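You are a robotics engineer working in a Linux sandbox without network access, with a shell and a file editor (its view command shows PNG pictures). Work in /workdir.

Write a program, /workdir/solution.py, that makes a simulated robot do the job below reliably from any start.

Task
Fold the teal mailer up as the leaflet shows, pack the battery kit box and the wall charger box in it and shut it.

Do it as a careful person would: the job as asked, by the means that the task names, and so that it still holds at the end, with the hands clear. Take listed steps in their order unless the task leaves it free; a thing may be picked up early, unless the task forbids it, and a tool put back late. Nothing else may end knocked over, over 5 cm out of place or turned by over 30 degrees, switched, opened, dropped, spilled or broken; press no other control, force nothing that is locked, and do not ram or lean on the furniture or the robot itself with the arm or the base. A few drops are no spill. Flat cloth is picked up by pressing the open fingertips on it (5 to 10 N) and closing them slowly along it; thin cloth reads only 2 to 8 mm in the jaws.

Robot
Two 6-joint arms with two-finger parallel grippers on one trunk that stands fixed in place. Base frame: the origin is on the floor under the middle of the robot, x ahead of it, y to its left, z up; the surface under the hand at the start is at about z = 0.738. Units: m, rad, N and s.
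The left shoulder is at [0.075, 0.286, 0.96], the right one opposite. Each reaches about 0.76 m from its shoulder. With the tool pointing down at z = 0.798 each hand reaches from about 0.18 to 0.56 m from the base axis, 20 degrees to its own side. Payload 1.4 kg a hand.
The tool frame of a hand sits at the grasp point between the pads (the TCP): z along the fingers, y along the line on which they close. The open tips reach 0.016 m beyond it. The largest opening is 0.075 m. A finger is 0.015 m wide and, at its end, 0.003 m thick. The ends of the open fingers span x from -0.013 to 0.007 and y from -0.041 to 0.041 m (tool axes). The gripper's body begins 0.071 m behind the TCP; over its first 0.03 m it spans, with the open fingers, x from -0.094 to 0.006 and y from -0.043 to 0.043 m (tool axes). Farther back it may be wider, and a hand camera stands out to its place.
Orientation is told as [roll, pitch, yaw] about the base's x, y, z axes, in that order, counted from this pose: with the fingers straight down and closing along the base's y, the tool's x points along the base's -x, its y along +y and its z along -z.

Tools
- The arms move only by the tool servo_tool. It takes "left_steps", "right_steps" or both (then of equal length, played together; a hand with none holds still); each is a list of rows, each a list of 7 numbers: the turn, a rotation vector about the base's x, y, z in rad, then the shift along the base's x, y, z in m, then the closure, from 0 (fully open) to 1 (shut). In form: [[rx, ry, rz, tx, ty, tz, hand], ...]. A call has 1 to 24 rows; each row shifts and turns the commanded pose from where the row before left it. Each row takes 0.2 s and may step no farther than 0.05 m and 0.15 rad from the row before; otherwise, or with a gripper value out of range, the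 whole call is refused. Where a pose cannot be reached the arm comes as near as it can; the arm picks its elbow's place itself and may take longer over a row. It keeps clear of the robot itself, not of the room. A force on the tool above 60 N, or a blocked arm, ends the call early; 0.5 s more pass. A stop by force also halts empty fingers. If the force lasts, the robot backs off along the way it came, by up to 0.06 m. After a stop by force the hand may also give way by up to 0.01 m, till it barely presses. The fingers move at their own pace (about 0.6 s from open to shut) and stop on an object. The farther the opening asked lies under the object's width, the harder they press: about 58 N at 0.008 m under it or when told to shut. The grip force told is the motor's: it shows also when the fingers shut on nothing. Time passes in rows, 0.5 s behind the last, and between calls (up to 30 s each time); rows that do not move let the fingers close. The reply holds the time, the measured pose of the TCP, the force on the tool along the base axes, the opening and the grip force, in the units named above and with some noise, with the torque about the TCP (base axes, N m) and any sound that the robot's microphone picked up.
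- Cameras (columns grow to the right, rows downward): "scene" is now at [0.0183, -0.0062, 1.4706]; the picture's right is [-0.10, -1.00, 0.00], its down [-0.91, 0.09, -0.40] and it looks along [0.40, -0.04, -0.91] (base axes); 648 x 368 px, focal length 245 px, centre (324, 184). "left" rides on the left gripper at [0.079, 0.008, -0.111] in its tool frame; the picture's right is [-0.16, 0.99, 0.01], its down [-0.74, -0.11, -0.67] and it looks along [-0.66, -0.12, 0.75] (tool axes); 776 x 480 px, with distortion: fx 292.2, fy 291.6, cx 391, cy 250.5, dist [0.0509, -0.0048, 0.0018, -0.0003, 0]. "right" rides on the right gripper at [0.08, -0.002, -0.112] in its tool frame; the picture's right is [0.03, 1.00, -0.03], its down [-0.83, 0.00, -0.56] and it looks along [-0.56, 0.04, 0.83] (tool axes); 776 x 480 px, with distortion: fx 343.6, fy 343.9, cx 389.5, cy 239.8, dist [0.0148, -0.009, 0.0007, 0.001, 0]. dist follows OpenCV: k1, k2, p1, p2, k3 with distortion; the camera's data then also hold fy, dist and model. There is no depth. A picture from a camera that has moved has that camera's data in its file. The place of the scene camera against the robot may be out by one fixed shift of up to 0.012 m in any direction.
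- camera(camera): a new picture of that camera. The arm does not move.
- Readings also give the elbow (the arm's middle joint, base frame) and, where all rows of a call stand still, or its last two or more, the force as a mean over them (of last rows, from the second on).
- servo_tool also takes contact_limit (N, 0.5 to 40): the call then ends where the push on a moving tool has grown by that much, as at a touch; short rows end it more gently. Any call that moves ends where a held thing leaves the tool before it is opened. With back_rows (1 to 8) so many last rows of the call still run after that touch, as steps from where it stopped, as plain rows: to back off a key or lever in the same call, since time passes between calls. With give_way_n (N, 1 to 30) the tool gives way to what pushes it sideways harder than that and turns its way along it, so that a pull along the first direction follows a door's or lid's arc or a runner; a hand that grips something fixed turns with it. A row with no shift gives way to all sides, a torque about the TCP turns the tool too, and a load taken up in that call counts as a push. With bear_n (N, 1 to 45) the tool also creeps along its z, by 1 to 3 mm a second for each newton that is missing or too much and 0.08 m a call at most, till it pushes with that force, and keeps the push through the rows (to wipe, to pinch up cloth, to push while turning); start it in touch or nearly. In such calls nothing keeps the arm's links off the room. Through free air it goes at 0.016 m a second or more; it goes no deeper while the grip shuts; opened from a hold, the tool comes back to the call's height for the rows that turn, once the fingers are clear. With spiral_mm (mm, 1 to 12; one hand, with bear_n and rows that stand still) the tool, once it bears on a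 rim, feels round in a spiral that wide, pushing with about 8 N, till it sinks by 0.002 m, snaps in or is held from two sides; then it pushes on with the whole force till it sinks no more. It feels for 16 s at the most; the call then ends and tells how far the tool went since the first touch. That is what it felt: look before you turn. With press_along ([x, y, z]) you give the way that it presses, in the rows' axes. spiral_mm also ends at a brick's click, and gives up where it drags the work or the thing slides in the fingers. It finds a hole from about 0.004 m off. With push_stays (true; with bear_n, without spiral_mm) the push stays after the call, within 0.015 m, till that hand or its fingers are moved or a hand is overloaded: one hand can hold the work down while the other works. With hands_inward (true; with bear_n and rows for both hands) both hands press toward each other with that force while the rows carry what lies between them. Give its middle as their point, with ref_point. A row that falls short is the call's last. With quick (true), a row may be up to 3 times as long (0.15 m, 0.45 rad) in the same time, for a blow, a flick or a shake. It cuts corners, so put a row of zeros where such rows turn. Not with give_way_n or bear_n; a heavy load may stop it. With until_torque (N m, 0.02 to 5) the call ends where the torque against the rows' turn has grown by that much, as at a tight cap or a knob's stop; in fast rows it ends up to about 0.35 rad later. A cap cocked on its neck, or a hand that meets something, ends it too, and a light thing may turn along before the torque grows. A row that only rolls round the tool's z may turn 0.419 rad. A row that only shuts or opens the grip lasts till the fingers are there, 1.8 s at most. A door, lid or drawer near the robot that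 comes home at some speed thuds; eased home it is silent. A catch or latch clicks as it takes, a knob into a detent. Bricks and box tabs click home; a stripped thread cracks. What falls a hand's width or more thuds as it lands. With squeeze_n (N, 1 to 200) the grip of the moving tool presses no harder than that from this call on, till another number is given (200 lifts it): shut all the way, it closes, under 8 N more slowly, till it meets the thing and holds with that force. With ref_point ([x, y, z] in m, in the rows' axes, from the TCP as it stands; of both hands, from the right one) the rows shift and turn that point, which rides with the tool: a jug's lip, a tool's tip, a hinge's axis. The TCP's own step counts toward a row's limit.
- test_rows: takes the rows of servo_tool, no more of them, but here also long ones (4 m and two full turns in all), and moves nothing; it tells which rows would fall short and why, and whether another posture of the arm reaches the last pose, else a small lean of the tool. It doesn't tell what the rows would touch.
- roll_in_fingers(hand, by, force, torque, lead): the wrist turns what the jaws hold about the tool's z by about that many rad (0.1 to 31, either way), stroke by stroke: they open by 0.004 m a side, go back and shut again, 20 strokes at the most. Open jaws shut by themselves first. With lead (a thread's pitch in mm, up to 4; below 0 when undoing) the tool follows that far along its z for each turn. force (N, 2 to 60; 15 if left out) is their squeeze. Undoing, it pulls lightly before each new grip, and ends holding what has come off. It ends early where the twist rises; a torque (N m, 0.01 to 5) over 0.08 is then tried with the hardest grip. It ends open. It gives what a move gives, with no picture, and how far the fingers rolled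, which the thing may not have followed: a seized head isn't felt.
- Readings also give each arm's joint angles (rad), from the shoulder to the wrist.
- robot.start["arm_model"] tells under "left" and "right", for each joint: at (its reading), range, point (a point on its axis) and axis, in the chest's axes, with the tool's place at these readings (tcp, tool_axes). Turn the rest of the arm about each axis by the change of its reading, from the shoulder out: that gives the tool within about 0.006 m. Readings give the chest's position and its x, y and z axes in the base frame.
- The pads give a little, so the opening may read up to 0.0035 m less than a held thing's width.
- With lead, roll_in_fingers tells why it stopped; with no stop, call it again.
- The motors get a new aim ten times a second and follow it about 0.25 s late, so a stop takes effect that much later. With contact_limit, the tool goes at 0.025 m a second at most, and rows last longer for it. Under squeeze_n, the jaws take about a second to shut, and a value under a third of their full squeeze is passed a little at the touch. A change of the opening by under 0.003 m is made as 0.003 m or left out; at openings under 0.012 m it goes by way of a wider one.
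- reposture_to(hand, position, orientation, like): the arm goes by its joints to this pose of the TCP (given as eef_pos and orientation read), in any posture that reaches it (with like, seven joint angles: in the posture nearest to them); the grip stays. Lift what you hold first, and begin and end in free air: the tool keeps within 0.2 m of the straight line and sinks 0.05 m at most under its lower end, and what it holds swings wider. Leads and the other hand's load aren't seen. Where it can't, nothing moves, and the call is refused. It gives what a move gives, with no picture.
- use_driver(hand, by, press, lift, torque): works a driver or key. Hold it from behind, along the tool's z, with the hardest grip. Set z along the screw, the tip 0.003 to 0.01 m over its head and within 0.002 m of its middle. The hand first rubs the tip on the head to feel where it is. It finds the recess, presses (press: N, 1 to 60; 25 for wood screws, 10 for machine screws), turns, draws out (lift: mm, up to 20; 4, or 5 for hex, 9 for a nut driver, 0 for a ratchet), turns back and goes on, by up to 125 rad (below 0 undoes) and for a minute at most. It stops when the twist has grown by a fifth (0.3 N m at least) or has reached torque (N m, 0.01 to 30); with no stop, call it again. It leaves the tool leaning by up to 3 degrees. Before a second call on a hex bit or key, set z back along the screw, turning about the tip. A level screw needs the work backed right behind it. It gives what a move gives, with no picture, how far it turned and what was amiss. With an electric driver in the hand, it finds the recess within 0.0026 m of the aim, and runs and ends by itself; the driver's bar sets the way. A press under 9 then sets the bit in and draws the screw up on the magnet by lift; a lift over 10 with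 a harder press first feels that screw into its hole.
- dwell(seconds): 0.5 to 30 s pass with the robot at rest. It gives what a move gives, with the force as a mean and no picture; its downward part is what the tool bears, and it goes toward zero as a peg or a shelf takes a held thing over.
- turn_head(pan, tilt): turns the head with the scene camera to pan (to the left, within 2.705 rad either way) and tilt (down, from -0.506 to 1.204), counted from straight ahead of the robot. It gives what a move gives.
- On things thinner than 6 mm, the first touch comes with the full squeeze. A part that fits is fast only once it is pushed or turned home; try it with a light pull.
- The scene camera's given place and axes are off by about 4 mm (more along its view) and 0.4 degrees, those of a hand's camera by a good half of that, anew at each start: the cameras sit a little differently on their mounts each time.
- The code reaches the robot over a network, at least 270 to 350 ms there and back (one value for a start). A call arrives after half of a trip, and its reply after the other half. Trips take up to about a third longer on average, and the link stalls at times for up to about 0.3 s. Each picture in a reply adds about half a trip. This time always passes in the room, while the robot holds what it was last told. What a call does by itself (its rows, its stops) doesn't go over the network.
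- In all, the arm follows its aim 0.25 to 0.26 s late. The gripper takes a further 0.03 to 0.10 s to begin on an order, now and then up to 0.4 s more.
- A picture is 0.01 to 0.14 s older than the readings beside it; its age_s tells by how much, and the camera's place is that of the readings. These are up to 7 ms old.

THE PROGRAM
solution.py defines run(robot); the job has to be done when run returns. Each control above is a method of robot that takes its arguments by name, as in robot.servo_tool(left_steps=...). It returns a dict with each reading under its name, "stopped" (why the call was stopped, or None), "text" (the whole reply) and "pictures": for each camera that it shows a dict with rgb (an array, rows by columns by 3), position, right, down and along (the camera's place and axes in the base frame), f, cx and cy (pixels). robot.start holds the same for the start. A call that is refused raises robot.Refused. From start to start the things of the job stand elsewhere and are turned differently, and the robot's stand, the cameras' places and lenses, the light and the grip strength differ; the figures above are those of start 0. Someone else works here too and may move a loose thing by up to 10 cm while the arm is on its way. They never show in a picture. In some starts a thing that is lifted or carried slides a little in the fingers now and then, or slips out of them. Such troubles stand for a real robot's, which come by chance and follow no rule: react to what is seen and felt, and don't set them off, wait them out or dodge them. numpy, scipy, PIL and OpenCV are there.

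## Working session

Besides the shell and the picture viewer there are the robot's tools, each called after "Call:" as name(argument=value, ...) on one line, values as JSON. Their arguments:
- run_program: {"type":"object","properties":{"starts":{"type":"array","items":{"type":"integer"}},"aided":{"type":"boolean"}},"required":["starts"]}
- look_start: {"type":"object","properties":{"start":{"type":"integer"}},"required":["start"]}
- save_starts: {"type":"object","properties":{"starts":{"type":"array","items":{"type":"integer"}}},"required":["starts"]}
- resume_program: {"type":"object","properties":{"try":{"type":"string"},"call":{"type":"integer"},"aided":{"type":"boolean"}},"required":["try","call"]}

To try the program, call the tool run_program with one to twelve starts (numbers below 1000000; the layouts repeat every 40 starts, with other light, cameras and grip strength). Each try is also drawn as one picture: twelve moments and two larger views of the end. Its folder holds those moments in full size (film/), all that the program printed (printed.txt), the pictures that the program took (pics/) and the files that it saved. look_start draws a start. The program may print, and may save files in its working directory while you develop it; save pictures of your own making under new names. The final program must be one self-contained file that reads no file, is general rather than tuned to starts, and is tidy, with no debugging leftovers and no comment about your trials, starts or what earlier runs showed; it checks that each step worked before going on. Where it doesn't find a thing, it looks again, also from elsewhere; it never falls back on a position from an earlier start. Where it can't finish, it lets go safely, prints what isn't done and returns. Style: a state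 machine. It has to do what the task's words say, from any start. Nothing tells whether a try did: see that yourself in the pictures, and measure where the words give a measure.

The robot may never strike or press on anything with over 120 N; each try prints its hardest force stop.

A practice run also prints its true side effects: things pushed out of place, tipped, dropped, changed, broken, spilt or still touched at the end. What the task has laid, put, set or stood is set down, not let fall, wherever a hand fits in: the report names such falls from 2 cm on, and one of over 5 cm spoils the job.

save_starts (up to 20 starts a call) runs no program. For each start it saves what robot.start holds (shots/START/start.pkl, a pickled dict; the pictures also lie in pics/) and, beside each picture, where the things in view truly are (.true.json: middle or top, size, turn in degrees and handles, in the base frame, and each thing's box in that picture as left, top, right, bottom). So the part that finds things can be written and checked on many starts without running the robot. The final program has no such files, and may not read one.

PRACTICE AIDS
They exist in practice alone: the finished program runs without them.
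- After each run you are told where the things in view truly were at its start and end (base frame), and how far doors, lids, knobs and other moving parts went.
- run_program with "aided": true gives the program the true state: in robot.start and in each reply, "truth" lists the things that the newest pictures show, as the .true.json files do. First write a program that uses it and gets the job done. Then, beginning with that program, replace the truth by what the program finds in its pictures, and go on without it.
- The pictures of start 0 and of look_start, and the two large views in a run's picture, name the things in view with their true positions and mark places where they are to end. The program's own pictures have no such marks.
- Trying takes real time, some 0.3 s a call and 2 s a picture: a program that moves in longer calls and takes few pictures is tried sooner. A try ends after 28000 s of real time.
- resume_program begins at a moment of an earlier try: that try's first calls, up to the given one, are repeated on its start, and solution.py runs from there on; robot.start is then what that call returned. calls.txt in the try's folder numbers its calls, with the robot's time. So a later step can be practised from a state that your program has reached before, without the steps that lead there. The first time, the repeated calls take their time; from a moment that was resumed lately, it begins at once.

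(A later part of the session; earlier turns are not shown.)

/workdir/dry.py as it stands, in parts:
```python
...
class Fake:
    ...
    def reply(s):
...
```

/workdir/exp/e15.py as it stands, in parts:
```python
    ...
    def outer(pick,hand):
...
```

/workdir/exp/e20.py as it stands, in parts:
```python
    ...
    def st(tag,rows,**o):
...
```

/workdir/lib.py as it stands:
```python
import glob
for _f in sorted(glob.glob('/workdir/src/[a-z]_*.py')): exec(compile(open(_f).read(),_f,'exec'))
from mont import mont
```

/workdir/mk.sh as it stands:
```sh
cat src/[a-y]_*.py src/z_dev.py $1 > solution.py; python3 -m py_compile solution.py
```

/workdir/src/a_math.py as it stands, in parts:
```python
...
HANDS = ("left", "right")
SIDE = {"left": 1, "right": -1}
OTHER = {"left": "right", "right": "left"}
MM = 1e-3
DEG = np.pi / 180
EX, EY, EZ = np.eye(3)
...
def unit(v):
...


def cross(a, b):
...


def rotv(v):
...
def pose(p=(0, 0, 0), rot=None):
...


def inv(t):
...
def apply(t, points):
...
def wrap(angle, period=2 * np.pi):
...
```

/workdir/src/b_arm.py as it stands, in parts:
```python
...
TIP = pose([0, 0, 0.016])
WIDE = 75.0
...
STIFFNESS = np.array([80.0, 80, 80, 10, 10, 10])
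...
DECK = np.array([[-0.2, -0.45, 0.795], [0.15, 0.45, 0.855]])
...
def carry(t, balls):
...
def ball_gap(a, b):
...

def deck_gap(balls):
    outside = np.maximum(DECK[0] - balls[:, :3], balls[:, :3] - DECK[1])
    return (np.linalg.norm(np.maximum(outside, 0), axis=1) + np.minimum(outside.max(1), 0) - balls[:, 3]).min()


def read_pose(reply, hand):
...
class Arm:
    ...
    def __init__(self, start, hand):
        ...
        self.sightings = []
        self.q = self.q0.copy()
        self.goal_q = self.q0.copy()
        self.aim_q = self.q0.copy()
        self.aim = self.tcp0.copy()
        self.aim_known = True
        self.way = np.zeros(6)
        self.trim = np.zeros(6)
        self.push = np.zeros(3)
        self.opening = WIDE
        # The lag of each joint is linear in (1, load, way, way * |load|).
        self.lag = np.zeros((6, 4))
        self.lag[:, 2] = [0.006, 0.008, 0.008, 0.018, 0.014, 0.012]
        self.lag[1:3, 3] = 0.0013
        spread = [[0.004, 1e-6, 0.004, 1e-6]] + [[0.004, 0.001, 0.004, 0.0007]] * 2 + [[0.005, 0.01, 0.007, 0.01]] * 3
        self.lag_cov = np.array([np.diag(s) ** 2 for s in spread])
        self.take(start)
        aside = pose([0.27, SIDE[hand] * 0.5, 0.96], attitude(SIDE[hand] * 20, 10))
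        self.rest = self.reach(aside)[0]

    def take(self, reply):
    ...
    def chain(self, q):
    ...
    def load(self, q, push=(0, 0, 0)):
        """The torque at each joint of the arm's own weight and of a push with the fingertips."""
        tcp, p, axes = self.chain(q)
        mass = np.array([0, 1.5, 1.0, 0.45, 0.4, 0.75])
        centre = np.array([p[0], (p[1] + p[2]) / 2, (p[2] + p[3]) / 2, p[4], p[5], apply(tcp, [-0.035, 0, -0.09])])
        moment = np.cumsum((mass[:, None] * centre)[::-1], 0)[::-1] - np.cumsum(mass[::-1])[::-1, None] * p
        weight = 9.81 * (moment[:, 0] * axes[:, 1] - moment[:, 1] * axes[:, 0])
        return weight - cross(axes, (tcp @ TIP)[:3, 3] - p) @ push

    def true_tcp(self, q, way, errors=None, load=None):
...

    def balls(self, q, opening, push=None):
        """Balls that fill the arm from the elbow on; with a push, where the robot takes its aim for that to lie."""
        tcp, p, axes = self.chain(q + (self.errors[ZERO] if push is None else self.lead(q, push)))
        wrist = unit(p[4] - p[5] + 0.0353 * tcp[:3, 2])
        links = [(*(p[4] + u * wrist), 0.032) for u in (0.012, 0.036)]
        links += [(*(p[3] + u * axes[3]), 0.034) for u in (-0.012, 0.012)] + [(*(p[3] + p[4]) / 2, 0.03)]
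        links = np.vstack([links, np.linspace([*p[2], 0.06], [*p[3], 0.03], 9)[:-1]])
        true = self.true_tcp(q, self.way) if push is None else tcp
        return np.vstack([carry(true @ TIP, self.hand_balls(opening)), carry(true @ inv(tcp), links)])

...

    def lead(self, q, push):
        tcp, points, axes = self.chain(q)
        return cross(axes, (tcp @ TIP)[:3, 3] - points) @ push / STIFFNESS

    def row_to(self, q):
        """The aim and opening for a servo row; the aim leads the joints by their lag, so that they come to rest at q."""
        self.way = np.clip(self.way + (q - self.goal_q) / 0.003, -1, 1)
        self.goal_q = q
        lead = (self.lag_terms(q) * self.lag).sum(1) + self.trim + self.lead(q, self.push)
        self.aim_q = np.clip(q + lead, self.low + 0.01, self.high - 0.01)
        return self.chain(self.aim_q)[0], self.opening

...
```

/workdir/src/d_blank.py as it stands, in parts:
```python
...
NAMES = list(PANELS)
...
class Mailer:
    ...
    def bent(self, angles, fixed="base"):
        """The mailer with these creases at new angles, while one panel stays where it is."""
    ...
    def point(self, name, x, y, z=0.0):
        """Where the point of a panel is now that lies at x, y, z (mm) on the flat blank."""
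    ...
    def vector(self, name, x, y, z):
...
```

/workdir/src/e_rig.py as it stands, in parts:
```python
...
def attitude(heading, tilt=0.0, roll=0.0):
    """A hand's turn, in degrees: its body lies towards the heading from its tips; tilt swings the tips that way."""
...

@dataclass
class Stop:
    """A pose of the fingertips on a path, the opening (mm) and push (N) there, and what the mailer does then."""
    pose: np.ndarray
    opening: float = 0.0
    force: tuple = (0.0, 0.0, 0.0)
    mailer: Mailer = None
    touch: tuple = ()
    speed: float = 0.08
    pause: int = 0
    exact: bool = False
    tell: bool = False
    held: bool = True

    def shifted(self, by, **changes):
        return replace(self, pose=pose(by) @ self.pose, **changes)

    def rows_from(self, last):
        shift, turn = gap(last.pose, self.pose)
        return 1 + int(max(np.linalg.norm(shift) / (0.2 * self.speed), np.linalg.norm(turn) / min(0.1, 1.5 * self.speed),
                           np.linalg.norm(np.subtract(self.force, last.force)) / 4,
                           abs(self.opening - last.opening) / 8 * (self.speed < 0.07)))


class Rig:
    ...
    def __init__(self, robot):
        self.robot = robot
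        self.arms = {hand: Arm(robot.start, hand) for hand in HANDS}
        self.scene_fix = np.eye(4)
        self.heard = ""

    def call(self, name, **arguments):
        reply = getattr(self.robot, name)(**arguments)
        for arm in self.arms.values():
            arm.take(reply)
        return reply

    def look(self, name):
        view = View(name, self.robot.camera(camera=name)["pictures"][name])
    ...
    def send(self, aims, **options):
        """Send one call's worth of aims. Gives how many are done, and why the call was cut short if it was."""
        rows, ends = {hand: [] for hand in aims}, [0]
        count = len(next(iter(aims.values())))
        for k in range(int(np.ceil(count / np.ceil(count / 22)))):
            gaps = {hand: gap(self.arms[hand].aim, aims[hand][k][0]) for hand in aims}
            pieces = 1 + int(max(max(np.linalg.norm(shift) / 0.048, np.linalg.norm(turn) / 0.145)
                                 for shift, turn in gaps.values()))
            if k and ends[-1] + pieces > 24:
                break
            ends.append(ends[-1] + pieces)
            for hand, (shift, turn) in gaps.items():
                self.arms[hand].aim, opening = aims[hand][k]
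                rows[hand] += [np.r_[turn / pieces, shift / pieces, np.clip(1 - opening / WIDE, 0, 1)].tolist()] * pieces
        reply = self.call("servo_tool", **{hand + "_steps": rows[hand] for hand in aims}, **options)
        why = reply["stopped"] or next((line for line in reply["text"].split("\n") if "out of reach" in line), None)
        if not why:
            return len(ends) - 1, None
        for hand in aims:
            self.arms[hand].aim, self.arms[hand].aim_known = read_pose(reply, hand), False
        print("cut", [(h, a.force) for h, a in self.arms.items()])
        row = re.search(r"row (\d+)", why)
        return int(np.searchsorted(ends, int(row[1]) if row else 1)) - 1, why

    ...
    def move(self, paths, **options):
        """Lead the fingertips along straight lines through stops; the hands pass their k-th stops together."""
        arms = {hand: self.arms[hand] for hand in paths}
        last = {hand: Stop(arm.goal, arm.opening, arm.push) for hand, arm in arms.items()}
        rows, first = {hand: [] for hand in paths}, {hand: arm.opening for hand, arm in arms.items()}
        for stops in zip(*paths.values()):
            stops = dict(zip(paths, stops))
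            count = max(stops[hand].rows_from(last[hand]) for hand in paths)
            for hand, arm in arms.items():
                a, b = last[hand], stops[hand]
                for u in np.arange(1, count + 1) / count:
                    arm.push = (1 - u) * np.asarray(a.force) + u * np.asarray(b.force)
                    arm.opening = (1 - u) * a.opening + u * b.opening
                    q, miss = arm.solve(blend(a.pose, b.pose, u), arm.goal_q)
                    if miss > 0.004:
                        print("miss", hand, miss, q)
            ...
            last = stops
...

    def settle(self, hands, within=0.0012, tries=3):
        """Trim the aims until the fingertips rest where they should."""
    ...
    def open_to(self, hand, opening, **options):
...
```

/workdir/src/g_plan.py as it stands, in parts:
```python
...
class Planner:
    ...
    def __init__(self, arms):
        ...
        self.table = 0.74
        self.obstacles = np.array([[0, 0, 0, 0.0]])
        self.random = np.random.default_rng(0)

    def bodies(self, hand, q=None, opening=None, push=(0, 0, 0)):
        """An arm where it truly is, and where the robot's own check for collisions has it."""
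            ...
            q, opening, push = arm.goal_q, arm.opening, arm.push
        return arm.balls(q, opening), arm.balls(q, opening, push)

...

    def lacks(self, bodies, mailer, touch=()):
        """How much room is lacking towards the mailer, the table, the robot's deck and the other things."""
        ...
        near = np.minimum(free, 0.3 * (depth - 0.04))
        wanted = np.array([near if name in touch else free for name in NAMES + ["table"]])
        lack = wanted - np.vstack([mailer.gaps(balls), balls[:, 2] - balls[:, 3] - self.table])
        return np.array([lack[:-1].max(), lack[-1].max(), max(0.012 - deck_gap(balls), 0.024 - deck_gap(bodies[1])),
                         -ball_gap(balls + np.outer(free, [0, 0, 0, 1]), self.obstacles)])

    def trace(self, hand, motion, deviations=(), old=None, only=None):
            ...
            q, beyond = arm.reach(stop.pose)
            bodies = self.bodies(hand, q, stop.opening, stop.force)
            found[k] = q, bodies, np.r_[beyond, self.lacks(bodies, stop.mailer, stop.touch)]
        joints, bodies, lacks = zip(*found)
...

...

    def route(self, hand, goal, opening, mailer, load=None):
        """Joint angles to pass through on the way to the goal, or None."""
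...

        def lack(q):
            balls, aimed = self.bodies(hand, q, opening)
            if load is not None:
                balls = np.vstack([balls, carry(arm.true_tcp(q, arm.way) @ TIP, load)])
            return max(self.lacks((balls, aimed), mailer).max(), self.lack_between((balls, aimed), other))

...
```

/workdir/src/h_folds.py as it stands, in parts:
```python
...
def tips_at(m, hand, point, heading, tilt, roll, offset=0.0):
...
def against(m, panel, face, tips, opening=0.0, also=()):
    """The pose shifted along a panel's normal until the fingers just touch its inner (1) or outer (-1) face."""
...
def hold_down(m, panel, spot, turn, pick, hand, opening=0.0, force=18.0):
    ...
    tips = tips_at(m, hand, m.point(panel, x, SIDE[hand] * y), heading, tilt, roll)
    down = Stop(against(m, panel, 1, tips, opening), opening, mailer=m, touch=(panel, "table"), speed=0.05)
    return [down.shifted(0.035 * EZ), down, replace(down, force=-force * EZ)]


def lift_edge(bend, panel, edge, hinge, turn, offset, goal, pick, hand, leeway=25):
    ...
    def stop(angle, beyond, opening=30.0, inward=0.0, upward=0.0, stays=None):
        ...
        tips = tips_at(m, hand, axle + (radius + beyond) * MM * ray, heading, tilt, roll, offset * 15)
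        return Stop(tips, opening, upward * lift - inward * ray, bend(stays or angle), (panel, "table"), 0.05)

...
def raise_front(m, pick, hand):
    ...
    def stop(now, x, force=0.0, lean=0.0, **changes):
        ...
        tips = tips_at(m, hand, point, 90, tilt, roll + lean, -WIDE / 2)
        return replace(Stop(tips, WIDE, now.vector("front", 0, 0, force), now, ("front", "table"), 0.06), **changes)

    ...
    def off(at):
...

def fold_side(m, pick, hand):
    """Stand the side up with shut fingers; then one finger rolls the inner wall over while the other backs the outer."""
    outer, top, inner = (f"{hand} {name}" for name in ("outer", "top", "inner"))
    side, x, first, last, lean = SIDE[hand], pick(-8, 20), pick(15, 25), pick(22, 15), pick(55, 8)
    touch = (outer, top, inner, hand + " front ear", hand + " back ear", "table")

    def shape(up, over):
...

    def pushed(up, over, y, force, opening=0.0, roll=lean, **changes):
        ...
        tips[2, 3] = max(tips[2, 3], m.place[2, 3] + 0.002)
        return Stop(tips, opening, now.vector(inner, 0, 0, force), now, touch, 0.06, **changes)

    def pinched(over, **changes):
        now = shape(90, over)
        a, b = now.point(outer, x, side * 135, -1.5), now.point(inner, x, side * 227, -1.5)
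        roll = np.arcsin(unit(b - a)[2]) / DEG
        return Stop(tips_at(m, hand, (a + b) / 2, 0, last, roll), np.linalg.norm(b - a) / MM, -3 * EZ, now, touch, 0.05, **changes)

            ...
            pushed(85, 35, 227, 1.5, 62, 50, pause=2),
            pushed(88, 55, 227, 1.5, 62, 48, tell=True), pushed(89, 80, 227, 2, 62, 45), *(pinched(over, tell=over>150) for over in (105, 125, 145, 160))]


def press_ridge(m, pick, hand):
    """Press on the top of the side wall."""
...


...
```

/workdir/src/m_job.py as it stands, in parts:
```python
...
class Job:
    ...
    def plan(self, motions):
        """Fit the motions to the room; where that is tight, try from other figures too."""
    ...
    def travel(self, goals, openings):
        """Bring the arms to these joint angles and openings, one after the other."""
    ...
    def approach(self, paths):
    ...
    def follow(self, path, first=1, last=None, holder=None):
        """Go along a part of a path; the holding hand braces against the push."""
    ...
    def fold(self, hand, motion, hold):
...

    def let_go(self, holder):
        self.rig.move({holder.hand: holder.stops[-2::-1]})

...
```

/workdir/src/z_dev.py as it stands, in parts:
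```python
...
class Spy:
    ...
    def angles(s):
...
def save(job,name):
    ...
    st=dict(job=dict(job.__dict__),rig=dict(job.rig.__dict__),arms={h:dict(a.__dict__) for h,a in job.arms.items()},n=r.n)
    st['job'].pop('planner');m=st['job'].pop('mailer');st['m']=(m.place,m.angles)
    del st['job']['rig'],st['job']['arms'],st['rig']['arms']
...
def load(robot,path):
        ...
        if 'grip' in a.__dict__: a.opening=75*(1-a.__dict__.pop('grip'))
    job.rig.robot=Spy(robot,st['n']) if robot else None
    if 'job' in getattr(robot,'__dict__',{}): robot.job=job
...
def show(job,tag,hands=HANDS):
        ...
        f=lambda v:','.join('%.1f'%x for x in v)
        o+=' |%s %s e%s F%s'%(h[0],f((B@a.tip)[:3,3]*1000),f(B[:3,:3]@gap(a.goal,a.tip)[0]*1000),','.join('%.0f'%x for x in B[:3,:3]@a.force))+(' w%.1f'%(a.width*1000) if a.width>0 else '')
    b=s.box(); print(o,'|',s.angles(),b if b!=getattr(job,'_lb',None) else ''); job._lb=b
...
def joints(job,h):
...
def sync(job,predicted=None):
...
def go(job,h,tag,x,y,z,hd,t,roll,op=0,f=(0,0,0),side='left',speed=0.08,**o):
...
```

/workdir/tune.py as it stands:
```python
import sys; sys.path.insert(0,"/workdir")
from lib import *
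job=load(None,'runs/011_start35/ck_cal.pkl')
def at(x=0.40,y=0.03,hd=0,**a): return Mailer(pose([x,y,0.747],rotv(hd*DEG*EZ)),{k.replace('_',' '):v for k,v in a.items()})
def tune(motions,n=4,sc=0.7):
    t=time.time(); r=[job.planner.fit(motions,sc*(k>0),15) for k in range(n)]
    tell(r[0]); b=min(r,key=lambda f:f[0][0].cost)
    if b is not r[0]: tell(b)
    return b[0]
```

View /workdir/tmp/m.png

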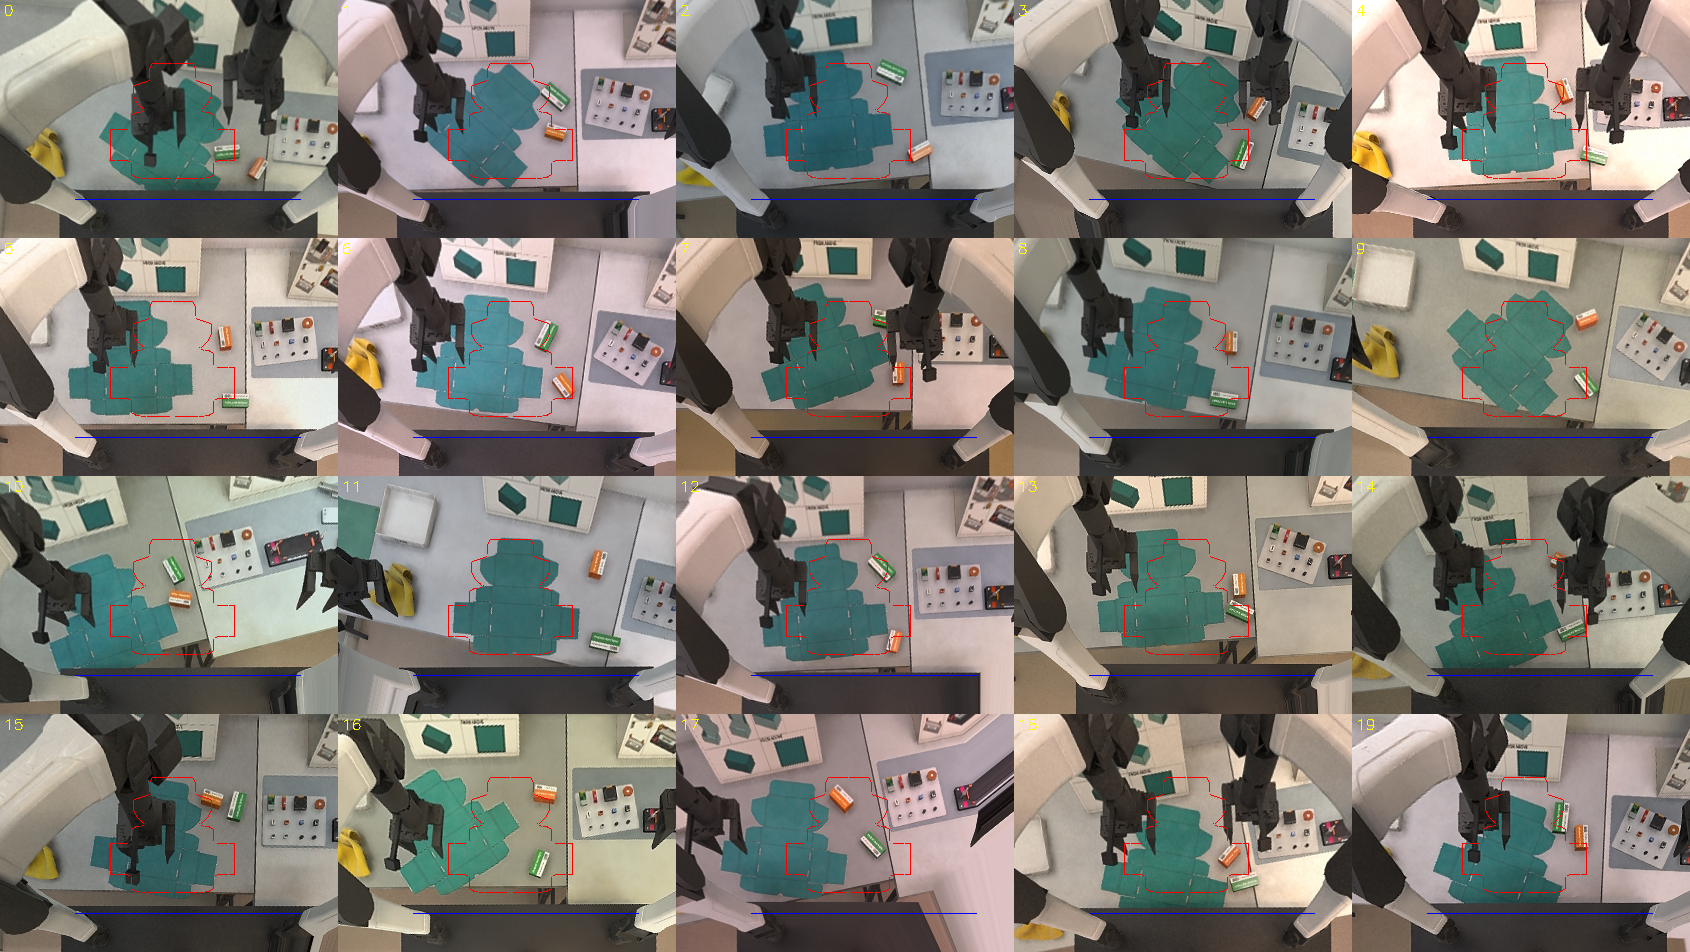

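```bash
cd /workdir && python3 - <<'E'
import re
def sub(f,a,b,n=1):
    s=open(f).read(); assert a in s,(f,a); open(f,'w').write(s.replace(a,b) if n==0 else s.replace(a,b,n))
f='src/b_arm.py'
sub(f,"        self.push = np.zeros(3)\n","        self.push = np.zeros(3)\n        self.push_at = np.zeros(3)\n")
sub(f,"return weight - cross(axes, (tcp @ TIP)[:3, 3] - p) @ push","return weight - cross(axes, apply(tcp @ TIP, self.push_at) - p) @ push")
sub(f,"def balls(self, q, opening, push=None):","def balls(self, q, opening, push=None, at=(0, 0, 0)):")
sub(f,"else self.lead(q, push)))","else self.lead(q, push, at)))")
sub(f,'''    def lead(self, q, push):
        tcp, points, axes = self.chain(q)
        return cross(axes, (tcp @ TIP)[:3, 3] - points) @ push / STIFFNESS''','''    def lead(self, q, push, at=(0, 0, 0)):
        tcp, points, axes = self.chain(q)
        return cross(axes, apply(tcp @ TIP, at) - points) @ push / STIFFNESS''')
sub(f,"self.trim + self.lead(q, self.push)","self.trim + self.lead(q, self.push, self.push_at)")
sub(f,'''def deck_gap(balls):
    outside = np.maximum(DECK[0] - balls[:, :3], balls[:, :3] - DECK[1])
    return (np.linalg.norm(np.maximum(outside, 0), axis=1) + np.minimum(outside.max(1), 0) - balls[:, 3]).min()
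''','''def block_gap(balls, low, high):
    outside = np.maximum(low - balls[:, :3], balls[:, :3] - high)
    return (np.linalg.norm(np.maximum(outside, 0), axis=1) + np.minimum(outside.max(1), 0) - balls[:, 3]).min()


def deck_gap(balls):
    return block_gap(balls, *DECK)
''')
f='src/e_rig.py'
sub(f,"    held: bool = True\n","    held: bool = True\n    at: tuple = (0.0, 0.0, 0.0)\n")
sub(f,"                a, b = last[hand], stops[hand]\n","                a, b = last[hand], stops[hand]\n                arm.push_at = b.at\n")
sub(f,'''        for hand in aims:
            self.arms[hand].aim, self.arms[hand].aim_known = read_pose(reply, hand), False
''','''        for hand in HANDS if reply["stopped"] else aims:
            self.arms[hand].aim, self.arms[hand].aim_known = read_pose(reply, hand), False
''')
sub(f,'''            arm.take(reply)
        return reply''','''            arm.take(reply)
        self.clicks += sum(line.count("click") for line in reply["text"].split("\\n") if line.startswith("heard"))
        return reply''')
sub(f,'self.heard = ""','self.clicks = 0')
f='src/g_plan.py'
sub(f,"        self.obstacles = np.array([[0, 0, 0, 0.0]])\n","        self.things = {}\n")
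sub(f,"def bodies(self, hand, q=None, opening=None, push=(0, 0, 0)):","def bodies(self, hand, q=None, opening=None, push=(0, 0, 0), at=(0, 0, 0)):")
sub(f,"arm.balls(q, opening, push)","arm.balls(q, opening, push, at)")
sub(f,"-ball_gap(balls + np.outer(free, [0, 0, 0, 1]), self.obstacles)])","""max((-thing.gap(balls + np.outer(free, [0, 0, 0, 1]))
                              for name, thing in self.things.items() if name not in touch), default=-1)])""")
sub(f,"self.bodies(hand, q, stop.opening, stop.force)","self.bodies(hand, q, stop.opening, stop.force, stop.at)")
sub(f,"def route(self, hand, goal, opening, mailer, load=None):","def route(self, hand, goal, opening, mailer):")
sub(f,'''            if load is not None:
                balls = np.vstack([balls, carry(arm.true_tcp(q, arm.way) @ TIP, load)])''','''            if arm.cargo:
                balls = np.vstack([carry(arm.true_tcp(q, arm.way) @ TIP, arm.cargo.balls()), balls])''')
sub('src/b_arm.py',"        self.opening = WIDE\n","        self.opening = WIDE\n        self.cargo = None\n")
open('src/d_blank.py','a').write('''

@dataclass
class Carton:
    """A box to be packed: the pose of the middle of its underside, with x along its length, and its size."""
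    name: str
    place: np.ndarray
    size: np.ndarray

    def gap(self, balls):
        return block_gap(carry(inv(self.place), balls), self.size * [-0.5, -0.5, 0], self.size * [0.5, 0.5, 1])

    def balls(self):
        radius = self.size[2] / 2
        x, y = self.size[:2] / 2 - 0.7 * radius
        return carry(self.place, np.array([(u, v, radius, radius) for u in np.linspace(-x, x, 6) for v in (-y, 0, y)]))
''')
f='src/h_folds.py'
s=open(f).read()
s=s[:s.index('def press_ridge')]
s=s.replace("pick(-8, 20), pick(15, 25), pick(22, 15), pick(55, 8)","pick(12, 8), pick(18, 25), pick(33, 3), pick(55, 8)")
s=s.replace('''*(pinched(over, tell=over>150) for over in (105, 125, 145, 160))]''','''*(pinched(over, tell=over>150) for over in (105, 125, 145, 160)),
            *latch(shape(90, 180), hand, x, last)]''')
s=s.replace('def fold_side(','''def latch(m, hand, x, tilt):
    """Squeeze the foot of the doubled wall shut, then press its top down with the palm till the tabs click."""
    def stop(z, opening, force=0.0, **changes):
        tips = tips_at(m, hand, m.point("base", x, SIDE[hand] * 105, z), 0, tilt, 0)
        return Stop(tips, opening, -force * EZ, m.bent({hand + " outer": 0, hand + " top": 0, hand + " inner": 0,
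                                                        hand + " front ear": 0, hand + " back ear": 0}),
                    (*NAMES, "table"), 0.05, at=(0.015, 0, -0.085), held=False, **changes)

    return [stop(13, 24, 3, pause=1, tell=True), stop(13, 0, 3, pause=3, tell=True), stop(13, 8.5, 3, pause=2, tell=True),
            stop(13, 8.5, 25, tell=True, pause=3), stop(13, 8.5, 42, pause=8, tell=True), stop(13, 8.5), stop(13, 44, tell=True), stop(95, 44)]


def fold_side(''')
s+='''def hold_wall(m, pick, hand):
    """Pinch the finished side wall and press it onto the table."""
    tips = tips_at(m, hand, m.point("base", pick(-30, 18), SIDE[hand] * 105, pick(42, 10)), 0, pick(25, 25), 0)
    around = Stop(tips, 32, mailer=m, touch=[f"{hand} {name}" for name in ("outer", "top", "inner", "front ear", "back ear")])
    return [around.shifted(0.05 * EZ), around, replace(around, opening=4), replace(around, opening=4, force=-12 * EZ)]


def twist(m, hand, panel, spot, upright, turn, states):
    """Pinch a panel at a spot, lead it through the states and let go. The turn is the hand's in the upright state."""
    spot = spot[0], SIDE[hand] * spot[1]
    hold = inv(upright.frames[panel]) @ tips_at(m, hand, upright.point(panel, *spot), *turn)
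    shut = [Stop(now.frames[panel] @ hold, 0, mailer=now, touch=(panel,)) for now in map(m.bent, states)]
    around = shut[0].shifted(m.point(panel, *spot) - shut[0].pose[:3, 3], opening=40, mailer=m)
    end = replace(shut[-1], opening=36)
    farthest = max(shut, key=lambda stop: stop.mailer.angles[panel])
    farthest.pause, farthest.tell = 4, True
    return [around.shifted(-0.035 * around.pose[:3, 2], exact=True), around, replace(around, opening=0, pause=2), *shut,
            end, end.shifted(-0.035 * end.pose[:3, 2])]


def twist_wing(m, pick, hand):
    wing, lid = hand + " wing", pick(3, 8)
    return twist(m, hand, wing, (pick(222, 10), 138), m.bent({wing: 0, "lid": 90 - m.angles["back"]}),
                 (90, pick(50, 20), 0), [{wing: angle, "lid": lid} for angle in (pick(20, 12), 45, 70, 90, 108, 80, 55)])


def twist_flap(m, pick, hand):
    lean = pick(-15, 12)
    states = ((3, pick(22, 10)), (0, 45), (lean / 2, 70), (lean, 92), (lean, 115), (0, 85), (8, 62))
    return twist(m, hand, "flap", (307, pick(45, 25)), m.bent({"flap": 0, "lid": 90 - m.angles["back"]}),
                 (0, 0, pick(10, 35)), [{"lid": lid, "flap": flap} for lid, flap in states])


def lead_wings(m, pick, hand):
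    """Together with the other hand: press the wings in and bring the lid down till they are between the side walls."""
    wing, turn = hand + " wing", (pick(15, 30), pick(10, 25), pick(58, 18))

    def stop(lid, angle, force=1.5, **changes):
        now = m.bent({"lid": lid, "left wing": angle, "right wing": angle})
        tips = against(now, wing, -1, tips_at(m, hand, now.point(wing, 228, SIDE[hand] * 133), *turn))
        return Stop(tips, 0, now.vector(wing, 0, 0, force), now, (wing,), 0.06, held=False, **changes)

    lid, out = m.angles["lid"], m.vector("base", 0, SIDE[hand], 0)
    first, last = stop(lid, m.angles[wing], 0), stop(60, 89, 0)
    return [first.shifted(m.vector(wing, 0, 0, -0.025)), first.shifted(m.vector(wing, 0, 0, -0.012), exact=True),
            stop(lid, 75), stop(min(lid, 10), 100, tell=True), stop(25, 100), stop(42, 100), stop(60, 100, tell=True), last,
            last.shifted(0.03 * out + 0.01 * EZ)]


def tuck_flap(m, pick, hand):
    """One finger bends the flap in while the other brings the lid down and presses it shut."""
    y, tilt, shut = SIDE[hand] * pick(25, 35), pick(15, 25), 180 - m.angles["back"]

    def stop(above, flap, **changes):
        now = m.bent({"lid": shut - above, "flap": flap})
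        a, b = now.point("lid", 235, y, -1.5), now.point("flap", 298, y, -1.5)
        tips = tips_at(m, hand, (a + b) / 2, 90, tilt, np.arcsin(unit(a - b)[2]) / DEG * -1)
        return Stop(tips, np.linalg.norm(b - a) / MM, mailer=now, touch=("lid", "flap"), speed=0.05, **changes)

    def pressed(above, force=0.0, **changes):
        now = m.bent({"lid": shut - above, "flap": 95})
        tips = tips_at(m, hand, now.point("lid", 235, y, -1.5), 90, tilt, -8 - above, 25)
        return Stop(tips, 50, -force * EZ, now, ("lid", "flap", "front"), 0.05, **changes)

    above, flap = shut - m.angles["lid"], m.angles["flap"]
    first, last = stop(above, flap), pressed(0)
    return [first.shifted(0.035 * EZ), first.shifted(0.012 * EZ, exact=True), first, stop((above + 38) / 2, 85, tell=True), stop(36, 116, pause=2, tell=True),
            stop(28, 116), stop(19, 116, tell=True), pressed(14, 3), pressed(7, 5, tell=True), pressed(0, 10, pause=3, tell=True), last, last.shifted(0.04 * EZ)]


def at_carton(m, carton, pick, hand, flip=0):
    """Bring the open fingers down beside a carton."""
    tilt = pick(15, 40)
    ahead = (carton.size[2] / 2 - 0.004) * np.tan(tilt * DEG) - 0.003
    tips = carton.place @ pose(rot=rotv(flip * np.pi * EZ)) @ pose([ahead, 0, 0.005 + 0.005 * np.sin(abs(tilt) * DEG)], attitude(0, tilt))
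    around = Stop(tips, WIDE, mailer=m, touch=(carton.name, "table"), speed=0.06)
    return [around.shifted(0.045 * EZ), around.shifted(0.03 * EZ, exact=True), replace(around, exact=True)]
'''
open(f,'w').write(s)
f='src/z_dev.py'
open(f,'a').write('''def true_carton(job,name):
    t=job.rig.robot.truth[name]; p=job.off@pose(t['centre'],rotv(wrap(t['yaw'],180)*DEG*EZ)); p[2,3]-=t['size'][2]/2
    return Carton(name,p,np.array(t['size']))
''')
E
cat > tmp/t.py <<'E'
exec(open('tune.py').read())
up=dict(front=84,back=84,left_front_ear=87,right_front_ear=87,left_back_ear=87,right_back_ear=87)
L=dict(left_outer=90,left_top=89,left_inner=91);R=dict(right_outer=90,right_top=89,right_inner=91)
for x,y,hd in ((0.41,0.03,0),(0.38,0.18,8)):
    print(x,y,hd)
    m=at(x,y,hd,**up,left_inner=14)
    HB=lambda m:partial(hold_down,m,'base',((-12,25),(35,30)),((45,60),(26,20),(12,30)))
    tune({'left':partial(fold_side,m),'right':HB(m)},1)
    m=at(x,y,hd,**up,**L,right_inner=14)
    tune({'right':partial(fold_side,m),'left':HB(m)},1)
    up2=up|dict(front=87,back=87)
    m=at(x,y,hd,**up2,**L,**R)
    tune({'left':partial(twist_wing,m),'right':partial(hold_wall,m)},1)
    m=m.bent({'left wing':55})
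    tune({'right':partial(twist_wing,m),'left':partial(hold_wall,m)},1)
    m=m.bent({'right wing':55})
    for h in HANDS: tune({h:partial(twist_flap,m),OTHER[h]:partial(hold_wall,m)},1)
    m=m.bent({'flap':58,'lid':5})
    tune({h:partial(lead_wings,m) for h in HANDS},1)
    m=m.bent({'lid':50,'left wing':89,'right wing':89})
    for h in HANDS: tune({h:partial(tuck_flap,m)},1)
E
time python3 tmp/t.py
```

```text
0.41 0.03 0
plan l[12,18,33,55] r[-12,35,45,26,12] B0@0 c0.7
plan r[12,18,33,55] l[-12,35,48,23,6] B0@0 c0.3
plan l[3,222,50,20] r[-30,42,25] B0@0 c0.0
plan r[0,222,50,20] l[-30,41,29] B0@3 c0.5
plan l[-19,22,45,14] r[-19,48,40] B0@9 c1.7
plan r[-18,28,55,5] l[-23,47,39] B0@9 c1.3
plan l[15,12,58] r[15,10,58] B-206@6 c0.1
plan l[24,24] B-365@6 c0.4
plan r[35,24] B-313@6 c0.5
0.38 0.18 8
plan l[20,18,30,55]D12@19 r[-12,35,45,26,12] B0@0 c8.8
plan r[12,18,33,55] l[-12,34,45,24,4] B-1@0 c0.3
plan l[3,222,50,20] r[-30,42,25] B0@0 c0.0
plan r[0,222,50,20] l[-43,40,22] B0@0 c1.2
plan l[-26,22,59,-13]R6@8 r[-19,45,40] B1@11 c5.3
plan r[-12,25,54,38]M2@3 l[-46,44,25]M2@2 D8@3 B2@9 c9.0
plan l[8,14,55] r[15,10,58] B-206@6 c0.3
plan l[-3,10]R2@0 B-403@6 c2.2
plan r[46,37] B-250@5 c1.5
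real	0m9.138s
user	0m8.556s
sys	0m0.740s
```

```bash
cd /workdir && cat > ed.py <<'E'
def sub(f,a,b,n=1):
    import glob
    f=f if '/' in f else glob.glob('/workdir/src/%s_*.py'%f)[0]
    s=open(f).read(); assert a in s,(f,a); open(f,'w').write(s.replace(a,b) if n==0 else s.replace(a,b,n))
def cut(f,a,b,new=''):
    import glob
    f=f if '/' in f else glob.glob('/workdir/src/%s_*.py'%f)[0]
    s=open(f).read(); i=s.index(a); j=s.index(b,i+1) if b else len(s); open(f,'w').write(s[:i]+new+s[j:])
E
python3 - <<'E'
from ed import *
sub('e',"    touch: tuple = ()\n","    touch: tuple = ()\n    clasp: tuple = ()\n")
sub('g',"def lacks(self, bodies, mailer, touch=()):","def lacks(self, bodies, mailer, touch=(), clasp=()):")
sub('g',"[near if name in touch else free for name","[near - (name in clasp) if name in touch else free for name")
sub('g',"self.lacks(bodies, stop.mailer, stop.touch)]","self.lacks(bodies, stop.mailer, stop.touch, stop.clasp)]")
cut('h','def latch(','    return [stop(13, 24','''def side_parts(side):
    return [f"{side} {name}" for name in ("outer", "top", "inner", "front ear", "back ear")]


def latch(m, hand, x, tilt):
    """Squeeze the foot of the doubled wall shut, then press its top down with the palm till the tabs click."""
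    def stop(z, opening, force=0.0, **changes):
        tips = tips_at(m, hand, m.point("base", x, SIDE[hand] * 105, z), 0, tilt, 0)
        return Stop(tips, opening, -force * EZ, m, (*side_parts(hand), "base", "table", "front"), side_parts(hand), speed=0.05,
                    at=(0.015, 0, -0.085), **changes)

''')
sub('h','(panel, "table"), 0.05)','(panel, "table"), speed=0.05)')
sub('h','("front", "table"), 0.06)','("front", "table"), speed=0.06)')
sub('h','touch, 0.06,','touch, speed=0.06,')
sub('h','touch, 0.05,','touch, speed=0.05,')
sub('h','(wing,), 0.06,','(wing,), speed=0.06,')
sub('h','"front"), 0.05,','"front"), speed=0.05,')
sub('h','touch=[f"{hand} {name}" for name in ("outer", "top", "inner", "front ear", "back ear")])','touch=side_parts(hand))')
sub('h','replace(around, opening=4), replace(around, opening=4, force=-12 * EZ)]','shut, replace(shut, force=-12 * EZ)]')
sub('h','    return [around.shifted(0.05 * EZ), around, shut,','    shut = replace(around, opening=4, clasp=around.touch)\n    return [around.shifted(0.05 * EZ), around, shut,')
cut('h','def at_carton',None,'''def shift_carton(m, carton, goal, height, pick, hand):
    """Go down beside a carton, and later down to its goal from the height given. The hand heads along their x."""
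    tilt = pick(15, 40)
    ahead = (carton.size[2] / 2 - 0.004) * np.tan(tilt * DEG) - 0.003
    hold = pose([ahead, 0, 0.005 + 0.005 * np.sin(abs(tilt) * DEG)], attitude(0, tilt))
    around = Stop(carton.place @ hold, WIDE, mailer=m, touch=(carton.name, "table", "base"), speed=0.06)
    there = replace(around, pose=goal @ hold, opening=carton.size[1] / MM + 8)
    return [around.shifted(0.05 * EZ), around.shifted(0.032 * EZ, exact=True), replace(around, exact=True),
            there.shifted(height * EZ), there]
''')
sub('m','''    def let_go(''','''    def move_carton(self, hand, carton, goal, height):
        rig, arm = self.rig, self.arms[hand]
        path, = self.plan({hand: partial(shift_carton, self.mailer, carton, goal, height)})
        over, _, around, above, there = path.stops
        self.approach([path])
        self.follow(path, last=3)
        rig.open_to(hand, 0, squeeze_n=12)
        show(self, "grip %.1f" % rig.robot.last.get(hand + "_finger_force", 0), [hand])
        del self.planner.things[carton.name]
        arm.cargo = replace(carton, place=inv(around.pose) @ carton.place)
        rig.move({hand: [replace(over, opening=0)]})
        self.travel({hand: path.joints[3]}, {hand: 0})
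        rig.settle([hand])
        rig.move({hand: [there.shifted(0.012 * EZ, opening=0)]})
        rig.settle([hand])
        rig.move({hand: [there.shifted(-0.001 * EZ, opening=0, speed=0.03)]})
        show(self, "down %.1f" % rig.robot.last.get(hand + "_finger_force", 0), [hand])
        rig.open_to(hand, there.opening, squeeze_n=200)
        arm.cargo = None
        self.planner.things[carton.name] = replace(carton, place=goal)
        rig.move({hand: [above]})

    def let_go(''')
sub('z',"    job.rig.robot=Spy","    job.planner.things=st.get('things',{}) and {n:Carton(*c) for n,c in st['things'].items()}\n    job.rig.robot=Spy")
sub('z',"    st['job'].pop('planner');","    st['things']={n:(c.name,c.place,c.size) for n,c in job.planner.things.items()};st['job'].pop('planner');")
E
cat > exp/e21.py <<'E'
def run(robot):
    job=load(robot,'/workdir/runs/045_start35/ck_b.pkl'); rig=job.rig; m=job.mailer
    z=job.planner.table
    T=job.planner.things
    for n,p,a,s in (('battery kit box',[0.62,-0.218],20,[.099,.05,.017]),('wall charger box',[0.401,-0.259],-16,[.086,.048,.027])):
        T[n]=Carton(n,job.off@pose([*p,0.7472],rotv(a*DEG*EZ)),np.array(s))
    HB=lambda:partial(hold_down,job.mailer,'base',((-12,25),(35,30)),((45,60),(26,20),(12,30)))
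    m=job.fold('left',partial(fold_side,m),HB()); save(job,'a')
    job.move_carton('right',T['wall charger box'],pose([0.30,-0.42,z],rotv(-10*DEG*EZ)),0.05); sync(job); save(job,'b')
    m=job.fold('right',partial(lift_side,job.mailer),HB()); save(job,'c')
    m=job.fold('right',partial(fold_side,m),HB()); save(job,'d')
E
sh mk.sh exp/e21.py; python3 dry.py; python3 top.py 35 35 35 35 35; python3 -c "
import cv2;i=cv2.imread('tmp/m.png');cv2.imwrite('tmp/m.png',cv2.resize(i[:,:338],None,fx=2,fy=2))"
```

```text
plan l[12,18,33,55] r[-12,35,44,26,11] B0@0 c0.4
plan r[11]M2@2 B-264@0 c1.9
plan r[15,0] l[-12,33,45,24,5] B0@0 c0.3
plan r[12,18,33,55] l[-12,33,45,24,5] B0@0 c0.3
dry time 131 calls 257
```

View /workdir/tmp/m.png

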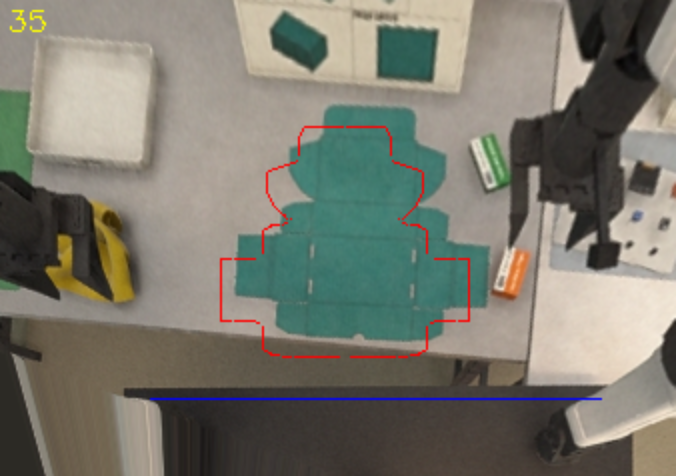

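Call:
resume_program(try="045_start35", call=193, aided=true)

```text
start 35: the program ran to its end; ended at 640 s after 75 calls; force stops 0; side effects: none; picture: runs/057_start35/film.png
truly, at the start (base frame, m): teal mailer middle [0.415, 0.032, 0.749], turned -93.0 degrees; battery kit box middle [0.621, -0.221, 0.756], turned -160.0 degrees; teal mailer inside top [0.419, 0.032, 0.75], turned -93.0 degrees; wall charger box middle [0.401, -0.259, 0.761], turned 163.0 degrees; teal mailer right inner wall middle [0.403, -0.186, 0.749], turned to 0.0 degrees (shut 90.0, open 0.0); teal mailer right wall top middle [0.405, -0.148, 0.749], turned to 0.0 degrees (shut 90.0, open 0.0); teal mailer right front ear middle [0.308, -0.097, 0.749], turned to -0.0 degrees (shut 90.0, open 0.0); teal mailer right outer wall middle [0.407, -0.111, 0.749], turned to 0.0 degrees (shut 90.0, open 0.0); yellow cloth middle [0.463, 0.563, 0.766], its own corners [[0.547, 0.576, 0.753], [0.496, 0.514, 0.75], [0.377, 0.542, 0.748], [0.424, 0.676, 0.75]], 29% lying open; teal mailer left inner wall middle [0.428, 0.25, 0.749], turned to 0.0 degrees (shut 90.0, open 0.0); camera module middle [0.485, -0.385, 0.765], turned -106.0 degrees; teal mailer left wall top middle [0.426, 0.213, 0.749], turned to 0.0 degrees (shut 90.0, open 0.0); teal mailer left front ear middle [0.324, 0.173, 0.749], turned to -0.0 degrees (shut 90.0, open 0.0); teal mailer right back ear middle [0.507, -0.108, 0.749], turned to 0.0 degrees (shut 90.0, open 0.0); camera module middle [0.472, -0.432, 0.765], turned -106.0 degrees; teal mailer left outer wall middle [0.424, 0.175, 0.749], turned to 0.0 degrees (shut 90.0, open 0.0)
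truly, at the end (base frame, m): teal mailer middle [0.418, 0.029, 0.749], turned -91.0 degrees; battery kit box middle [0.62, -0.218, 0.756], turned -160.0 degrees; teal mailer inside top [0.422, 0.029, 0.75], turned -91.0 degrees; wall charger box middle [0.303, -0.417, 0.761], turned 169.0 degrees; teal mailer right inner wall middle [0.417, -0.09, 0.824], turned to 44.5 degrees (shut 90.0, open 0.0); teal mailer front wall middle [0.351, 0.03, 0.783], turned to 87.9 degrees (shut 90.0, open 0.0); teal mailer left inner wall middle [0.42, 0.13, 0.785], turned to 100.5 degrees (shut 90.0, open 0.0); teal mailer right wall top middle [0.417, -0.121, 0.806], turned to 57.5 degrees (shut 90.0, open 0.0); teal mailer left wall top middle [0.42, 0.134, 0.818], turned to 78.7 degrees (shut 90.0, open 0.0); teal mailer left front ear middle [0.382, 0.135, 0.783], turned to 89.6 degrees (shut 90.0, open 0.0); teal mailer right lid wing middle [0.485, -0.095, 0.884], turned to 7.1 degrees (shut 90.0, open 0.0); teal mailer left outer wall middle [0.42, 0.137, 0.783], turned to 89.7 degrees (shut 90.0, open 0.0); teal mailer right back ear middle [0.455, -0.078, 0.783], turned to 87.6 degrees (shut 90.0, open 0.0); teal mailer right front ear middle [0.379, -0.078, 0.783], turned to 85.6 degrees (shut 90.0, open 0.0); teal mailer right outer wall middle [0.417, -0.101, 0.776], turned to 51.4 degrees (shut 90.0, open 0.0); teal mailer left back ear middle [0.457, 0.134, 0.783], turned to 89.6 degrees (shut 90.0, open 0.0)
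truly, parts that move: teal mailer right inner wall turns from 90 (shut) to 0 (open) degrees: 0 at the start, 0 to 75.3 on the way, 44.5 at the end; teal mailer right wall top turns from 90 (shut) to 0 (open) degrees: 0 at the start, -0.3 to 99.2 on the way, 57.5 at the end; teal mailer right front ear turns from 90 (shut) to 0 (open) degrees: -0 at the start, -0 to 90 on the way, 85.6 at the end; teal mailer right outer wall turns from 90 (shut) to 0 (open) degrees: 0 at the start, 0 to 90.4 on the way, 51.4 at the end; teal mailer left inner wall turns from 90 (shut) to 0 (open) degrees: 0 at the start, 0 to 110.3 on the way, 100.5 at the end; teal mailer left wall top turns from 90 (shut) to 0 (open) degrees: 0 at the start, 0 to 79.8 on the way, 78.7 at the end; teal mailer left front ear turns from 90 (shut) to 0 (open) degrees: -0 at the start, -0 to 93 on the way, 89.6 at the end; teal mailer right back ear turns from 90 (shut) to 0 (open) degrees: 0 at the start, 0 to 90 on the way, 87.6 at the end
plan l[12,18,33,55] r[-12,35,44,26,11] B0@0 c0.4
199 at |l 7.1,109.7,115.1 e-4.9,0.0,-1.5 F3,1,-1 | F=83 B=84 lFE=88 lBE=88 lO=80 lT=10 lI=17 rFE=85 rBE=87 [0.418, 0.029, 0.749] -91.0 t0
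200 at |l 5.6,97.4,76.2 e-6.4,0.5,-5.0 F-0,2,3 w62.3 | lFE=93 lBE=94 lO=91 lT=25 lI=26 
201 at |l 7.7,98.2,27.2 e-4.3,0.5,-1.3 F-2,0,3 w24.1 | lFE=89 lBE=89 lO=89 lT=80 lI=82 
202 at |l 8.6,100.2,13.1 e-3.4,-4.8,0.1 F-2,0,2 w23.8 | lI=88 
203 at |l 8.5,104.7,12.8 e-3.5,-0.3,-0.2 F-2,1,3 w8.8 | lT=70 lI=110 
204 at |l 8.3,105.5,12.0 e-3.7,0.5,-0.9 F-1,1,2 w8.8 |  
205 at |l 7.3,107.9,8.6 e-4.9,2.9,-4.5 F-6,-0,28 w8.8 |  
206 at |l 9.0,108.3,5.8 e-3.0,3.3,-7.2 F-8,-1,38 w8.8 | lT=78 lI=102 
   [207] heard: click, click
207 at |l 16.4,102.6,17.9 e4.4,-2.4,4.9 F-1,0,-2 w43.7 | F=87 B=87 
sync [414.  24. 747.] hd -0.7 tilt 0.0 rW=7
CHECKPOINT a 212
plan r[11]M3@2 B-264@0 c2.1
219 grip 13.0 |r -14.3,-286.3,2.8 e-0.1,1.4,-1.3 F-0,-0,1 w47.6 |  
226 down 13.4 |r -108.7,-446.6,3.2 e1.1,-1.0,-0.3 F-0,-1,0 w47.6 |  
inferred sync [414.  24. 747.] hd -0.8 tilt 0.0 
CHECKPOINT b 231
plan r[15,0] l[-13,33,43,25,4] B0@0 c0.3
sync [414.  24. 747.] hd -0.7 tilt 0.0 rI=5
CHECKPOINT c 246
plan r[12,18,33,55] l[-13,33,43,25,4] B0@0 c0.3
255 at |r 7.7,-108.5,114.8 e-4.1,1.2,-1.6 F-0,-1,-2 | rFE=89 rBE=89 rO=85 rT=7 rI=10 
256 at |r 11.8,-103.6,75.8 e-0.2,-6.7,-5.4 F-2,-4,3 w62.3 | rO=90 rT=28 rI=17 
257 at |r 11.2,-96.2,26.7 e-0.8,1.5,-1.8 F-1,-1,3 w24.5 | rT=99 rI=61 
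258 at |r 12.6,-97.3,23.9 e0.6,7.7,10.9 F-6,-2,10 w24.8 |  
259 at |r 12.6,-98.1,23.8 e0.6,6.9,10.8 F-6,-5,12 w23.1 | rI=63 
260 at |r 12.5,-98.1,23.8 e0.5,6.9,10.8 F-7,-6,12 w22.7 | rT=96 rI=66 
261 at |r 11.3,-99.0,20.5 e-0.7,6.1,7.5 F-6,-4,32 w22.0 | rT=94 rI=70 
262 at |r 12.1,-98.9,21.2 e0.1,6.1,8.2 F-10,-5,46 w21.3 | rT=89 rI=75 
263 at |r 16.5,-96.8,25.6 e4.5,8.2,12.6 F-2,-0,1 w43.7 | rO=88 rT=84 rI=66 
inferred back=89 lid=-3 sync [414.  25. 747.] hd -0.6 tilt 0.0 rFE=86 rO=51 rT=58 rI=44
CHECKPOINT d 268
```

```bash
cd /workdir && python3 - <<'E'
from ed import *
sub('z',"(' w%.1f'%(a.width*1000) if","(' w%.1f g%.0f'%(a.width*1000,s.last.get(h+'_finger_force',-1)) if")
sub('h',"def pinched(over, **changes):","def pinched(over, back, front, **changes):")
sub('h',"now.point(outer, x, side * 135, -1.5), now.point(inner, x, side * 227, -1.5)","now.point(outer, x, side * back, -1.5), now.point(inner, x, side * front, -1.5)")
sub('h',"*(pinched(over, tell=over>150) for over in (105, 125, 145, 160)),","\n            pinched(105, 135, 230), pinched(125, 131, 235), pinched(140, 127, 240), pinched(150, 123, 244, tell=True, pause=1),")
cut('h',"    return [stop(13, 24","def fold_side(",'''    return [stop(12, 0, 3, pause=3, tell=True), stop(12, 8.5, 3, pause=2, tell=True),
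            stop(11, 8.5, 42, pause=8, tell=True), stop(10, 16, 42, pause=6, tell=True), stop(13, 16), stop(13, 44, tell=True), stop(95, 44)]


''')
E
cat > exp/e21.py <<'E'
def run(robot):
    job=load(robot,'/workdir/runs/057_start35/ck_c.pkl'); rig=job.rig; m=job.mailer
    T=job.planner.things
    HB=lambda:partial(hold_down,job.mailer,'base',((-12,25),(35,30)),((45,60),(26,20),(12,30)))
    m=job.fold('right',partial(fold_side,m),HB()); save(job,'a')
    def again(pick,hand):
        s=latch(m,hand,pick(12,8),pick(33,3)); return [s[-1],replace(s[-2],exact=True,tell=False)]+s[1:]
    p,=job.plan({'left':again}); job.approach([p]); job.follow(p); m=sync(job); save(job,'b')
    job.travel({'left':job.arms['left'].rest},{'left':0})
    job.move_carton('right',T['wall charger box'],m.place@pose([0.004,-0.050,0.0015]),0.09); m=sync(job); save(job,'c')
    job.move_carton('right',T['battery kit box'],m.place@pose([0.002,0.034,0.0015],rotv(90*DEG*EZ)),0.09); m=sync(job); save(job,'d')
E
sh mk.sh exp/e21.py; python3 dry.py
```

```text
plan r[12,18,32,55] l[-13,33,43,25,4] B0@0 c1.0
plan l[12,33] B-62@0 c0.0
plan r[19]M13@4 D16@2 B-362@3 c14.8
dry time 72 calls 277Traceback (most recent call last):
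  File "/workdir/dry.py", line 42, in <module>
    with contextlib.redirect_stdout(out): run(fk)
                                          ~~~^^^^
  File "solution.py", line 1524, in run
  File "solution.py", line 1330, in move_carton
  File "solution.py", line 1276, in plan
Trouble: there is no room for a motion
```

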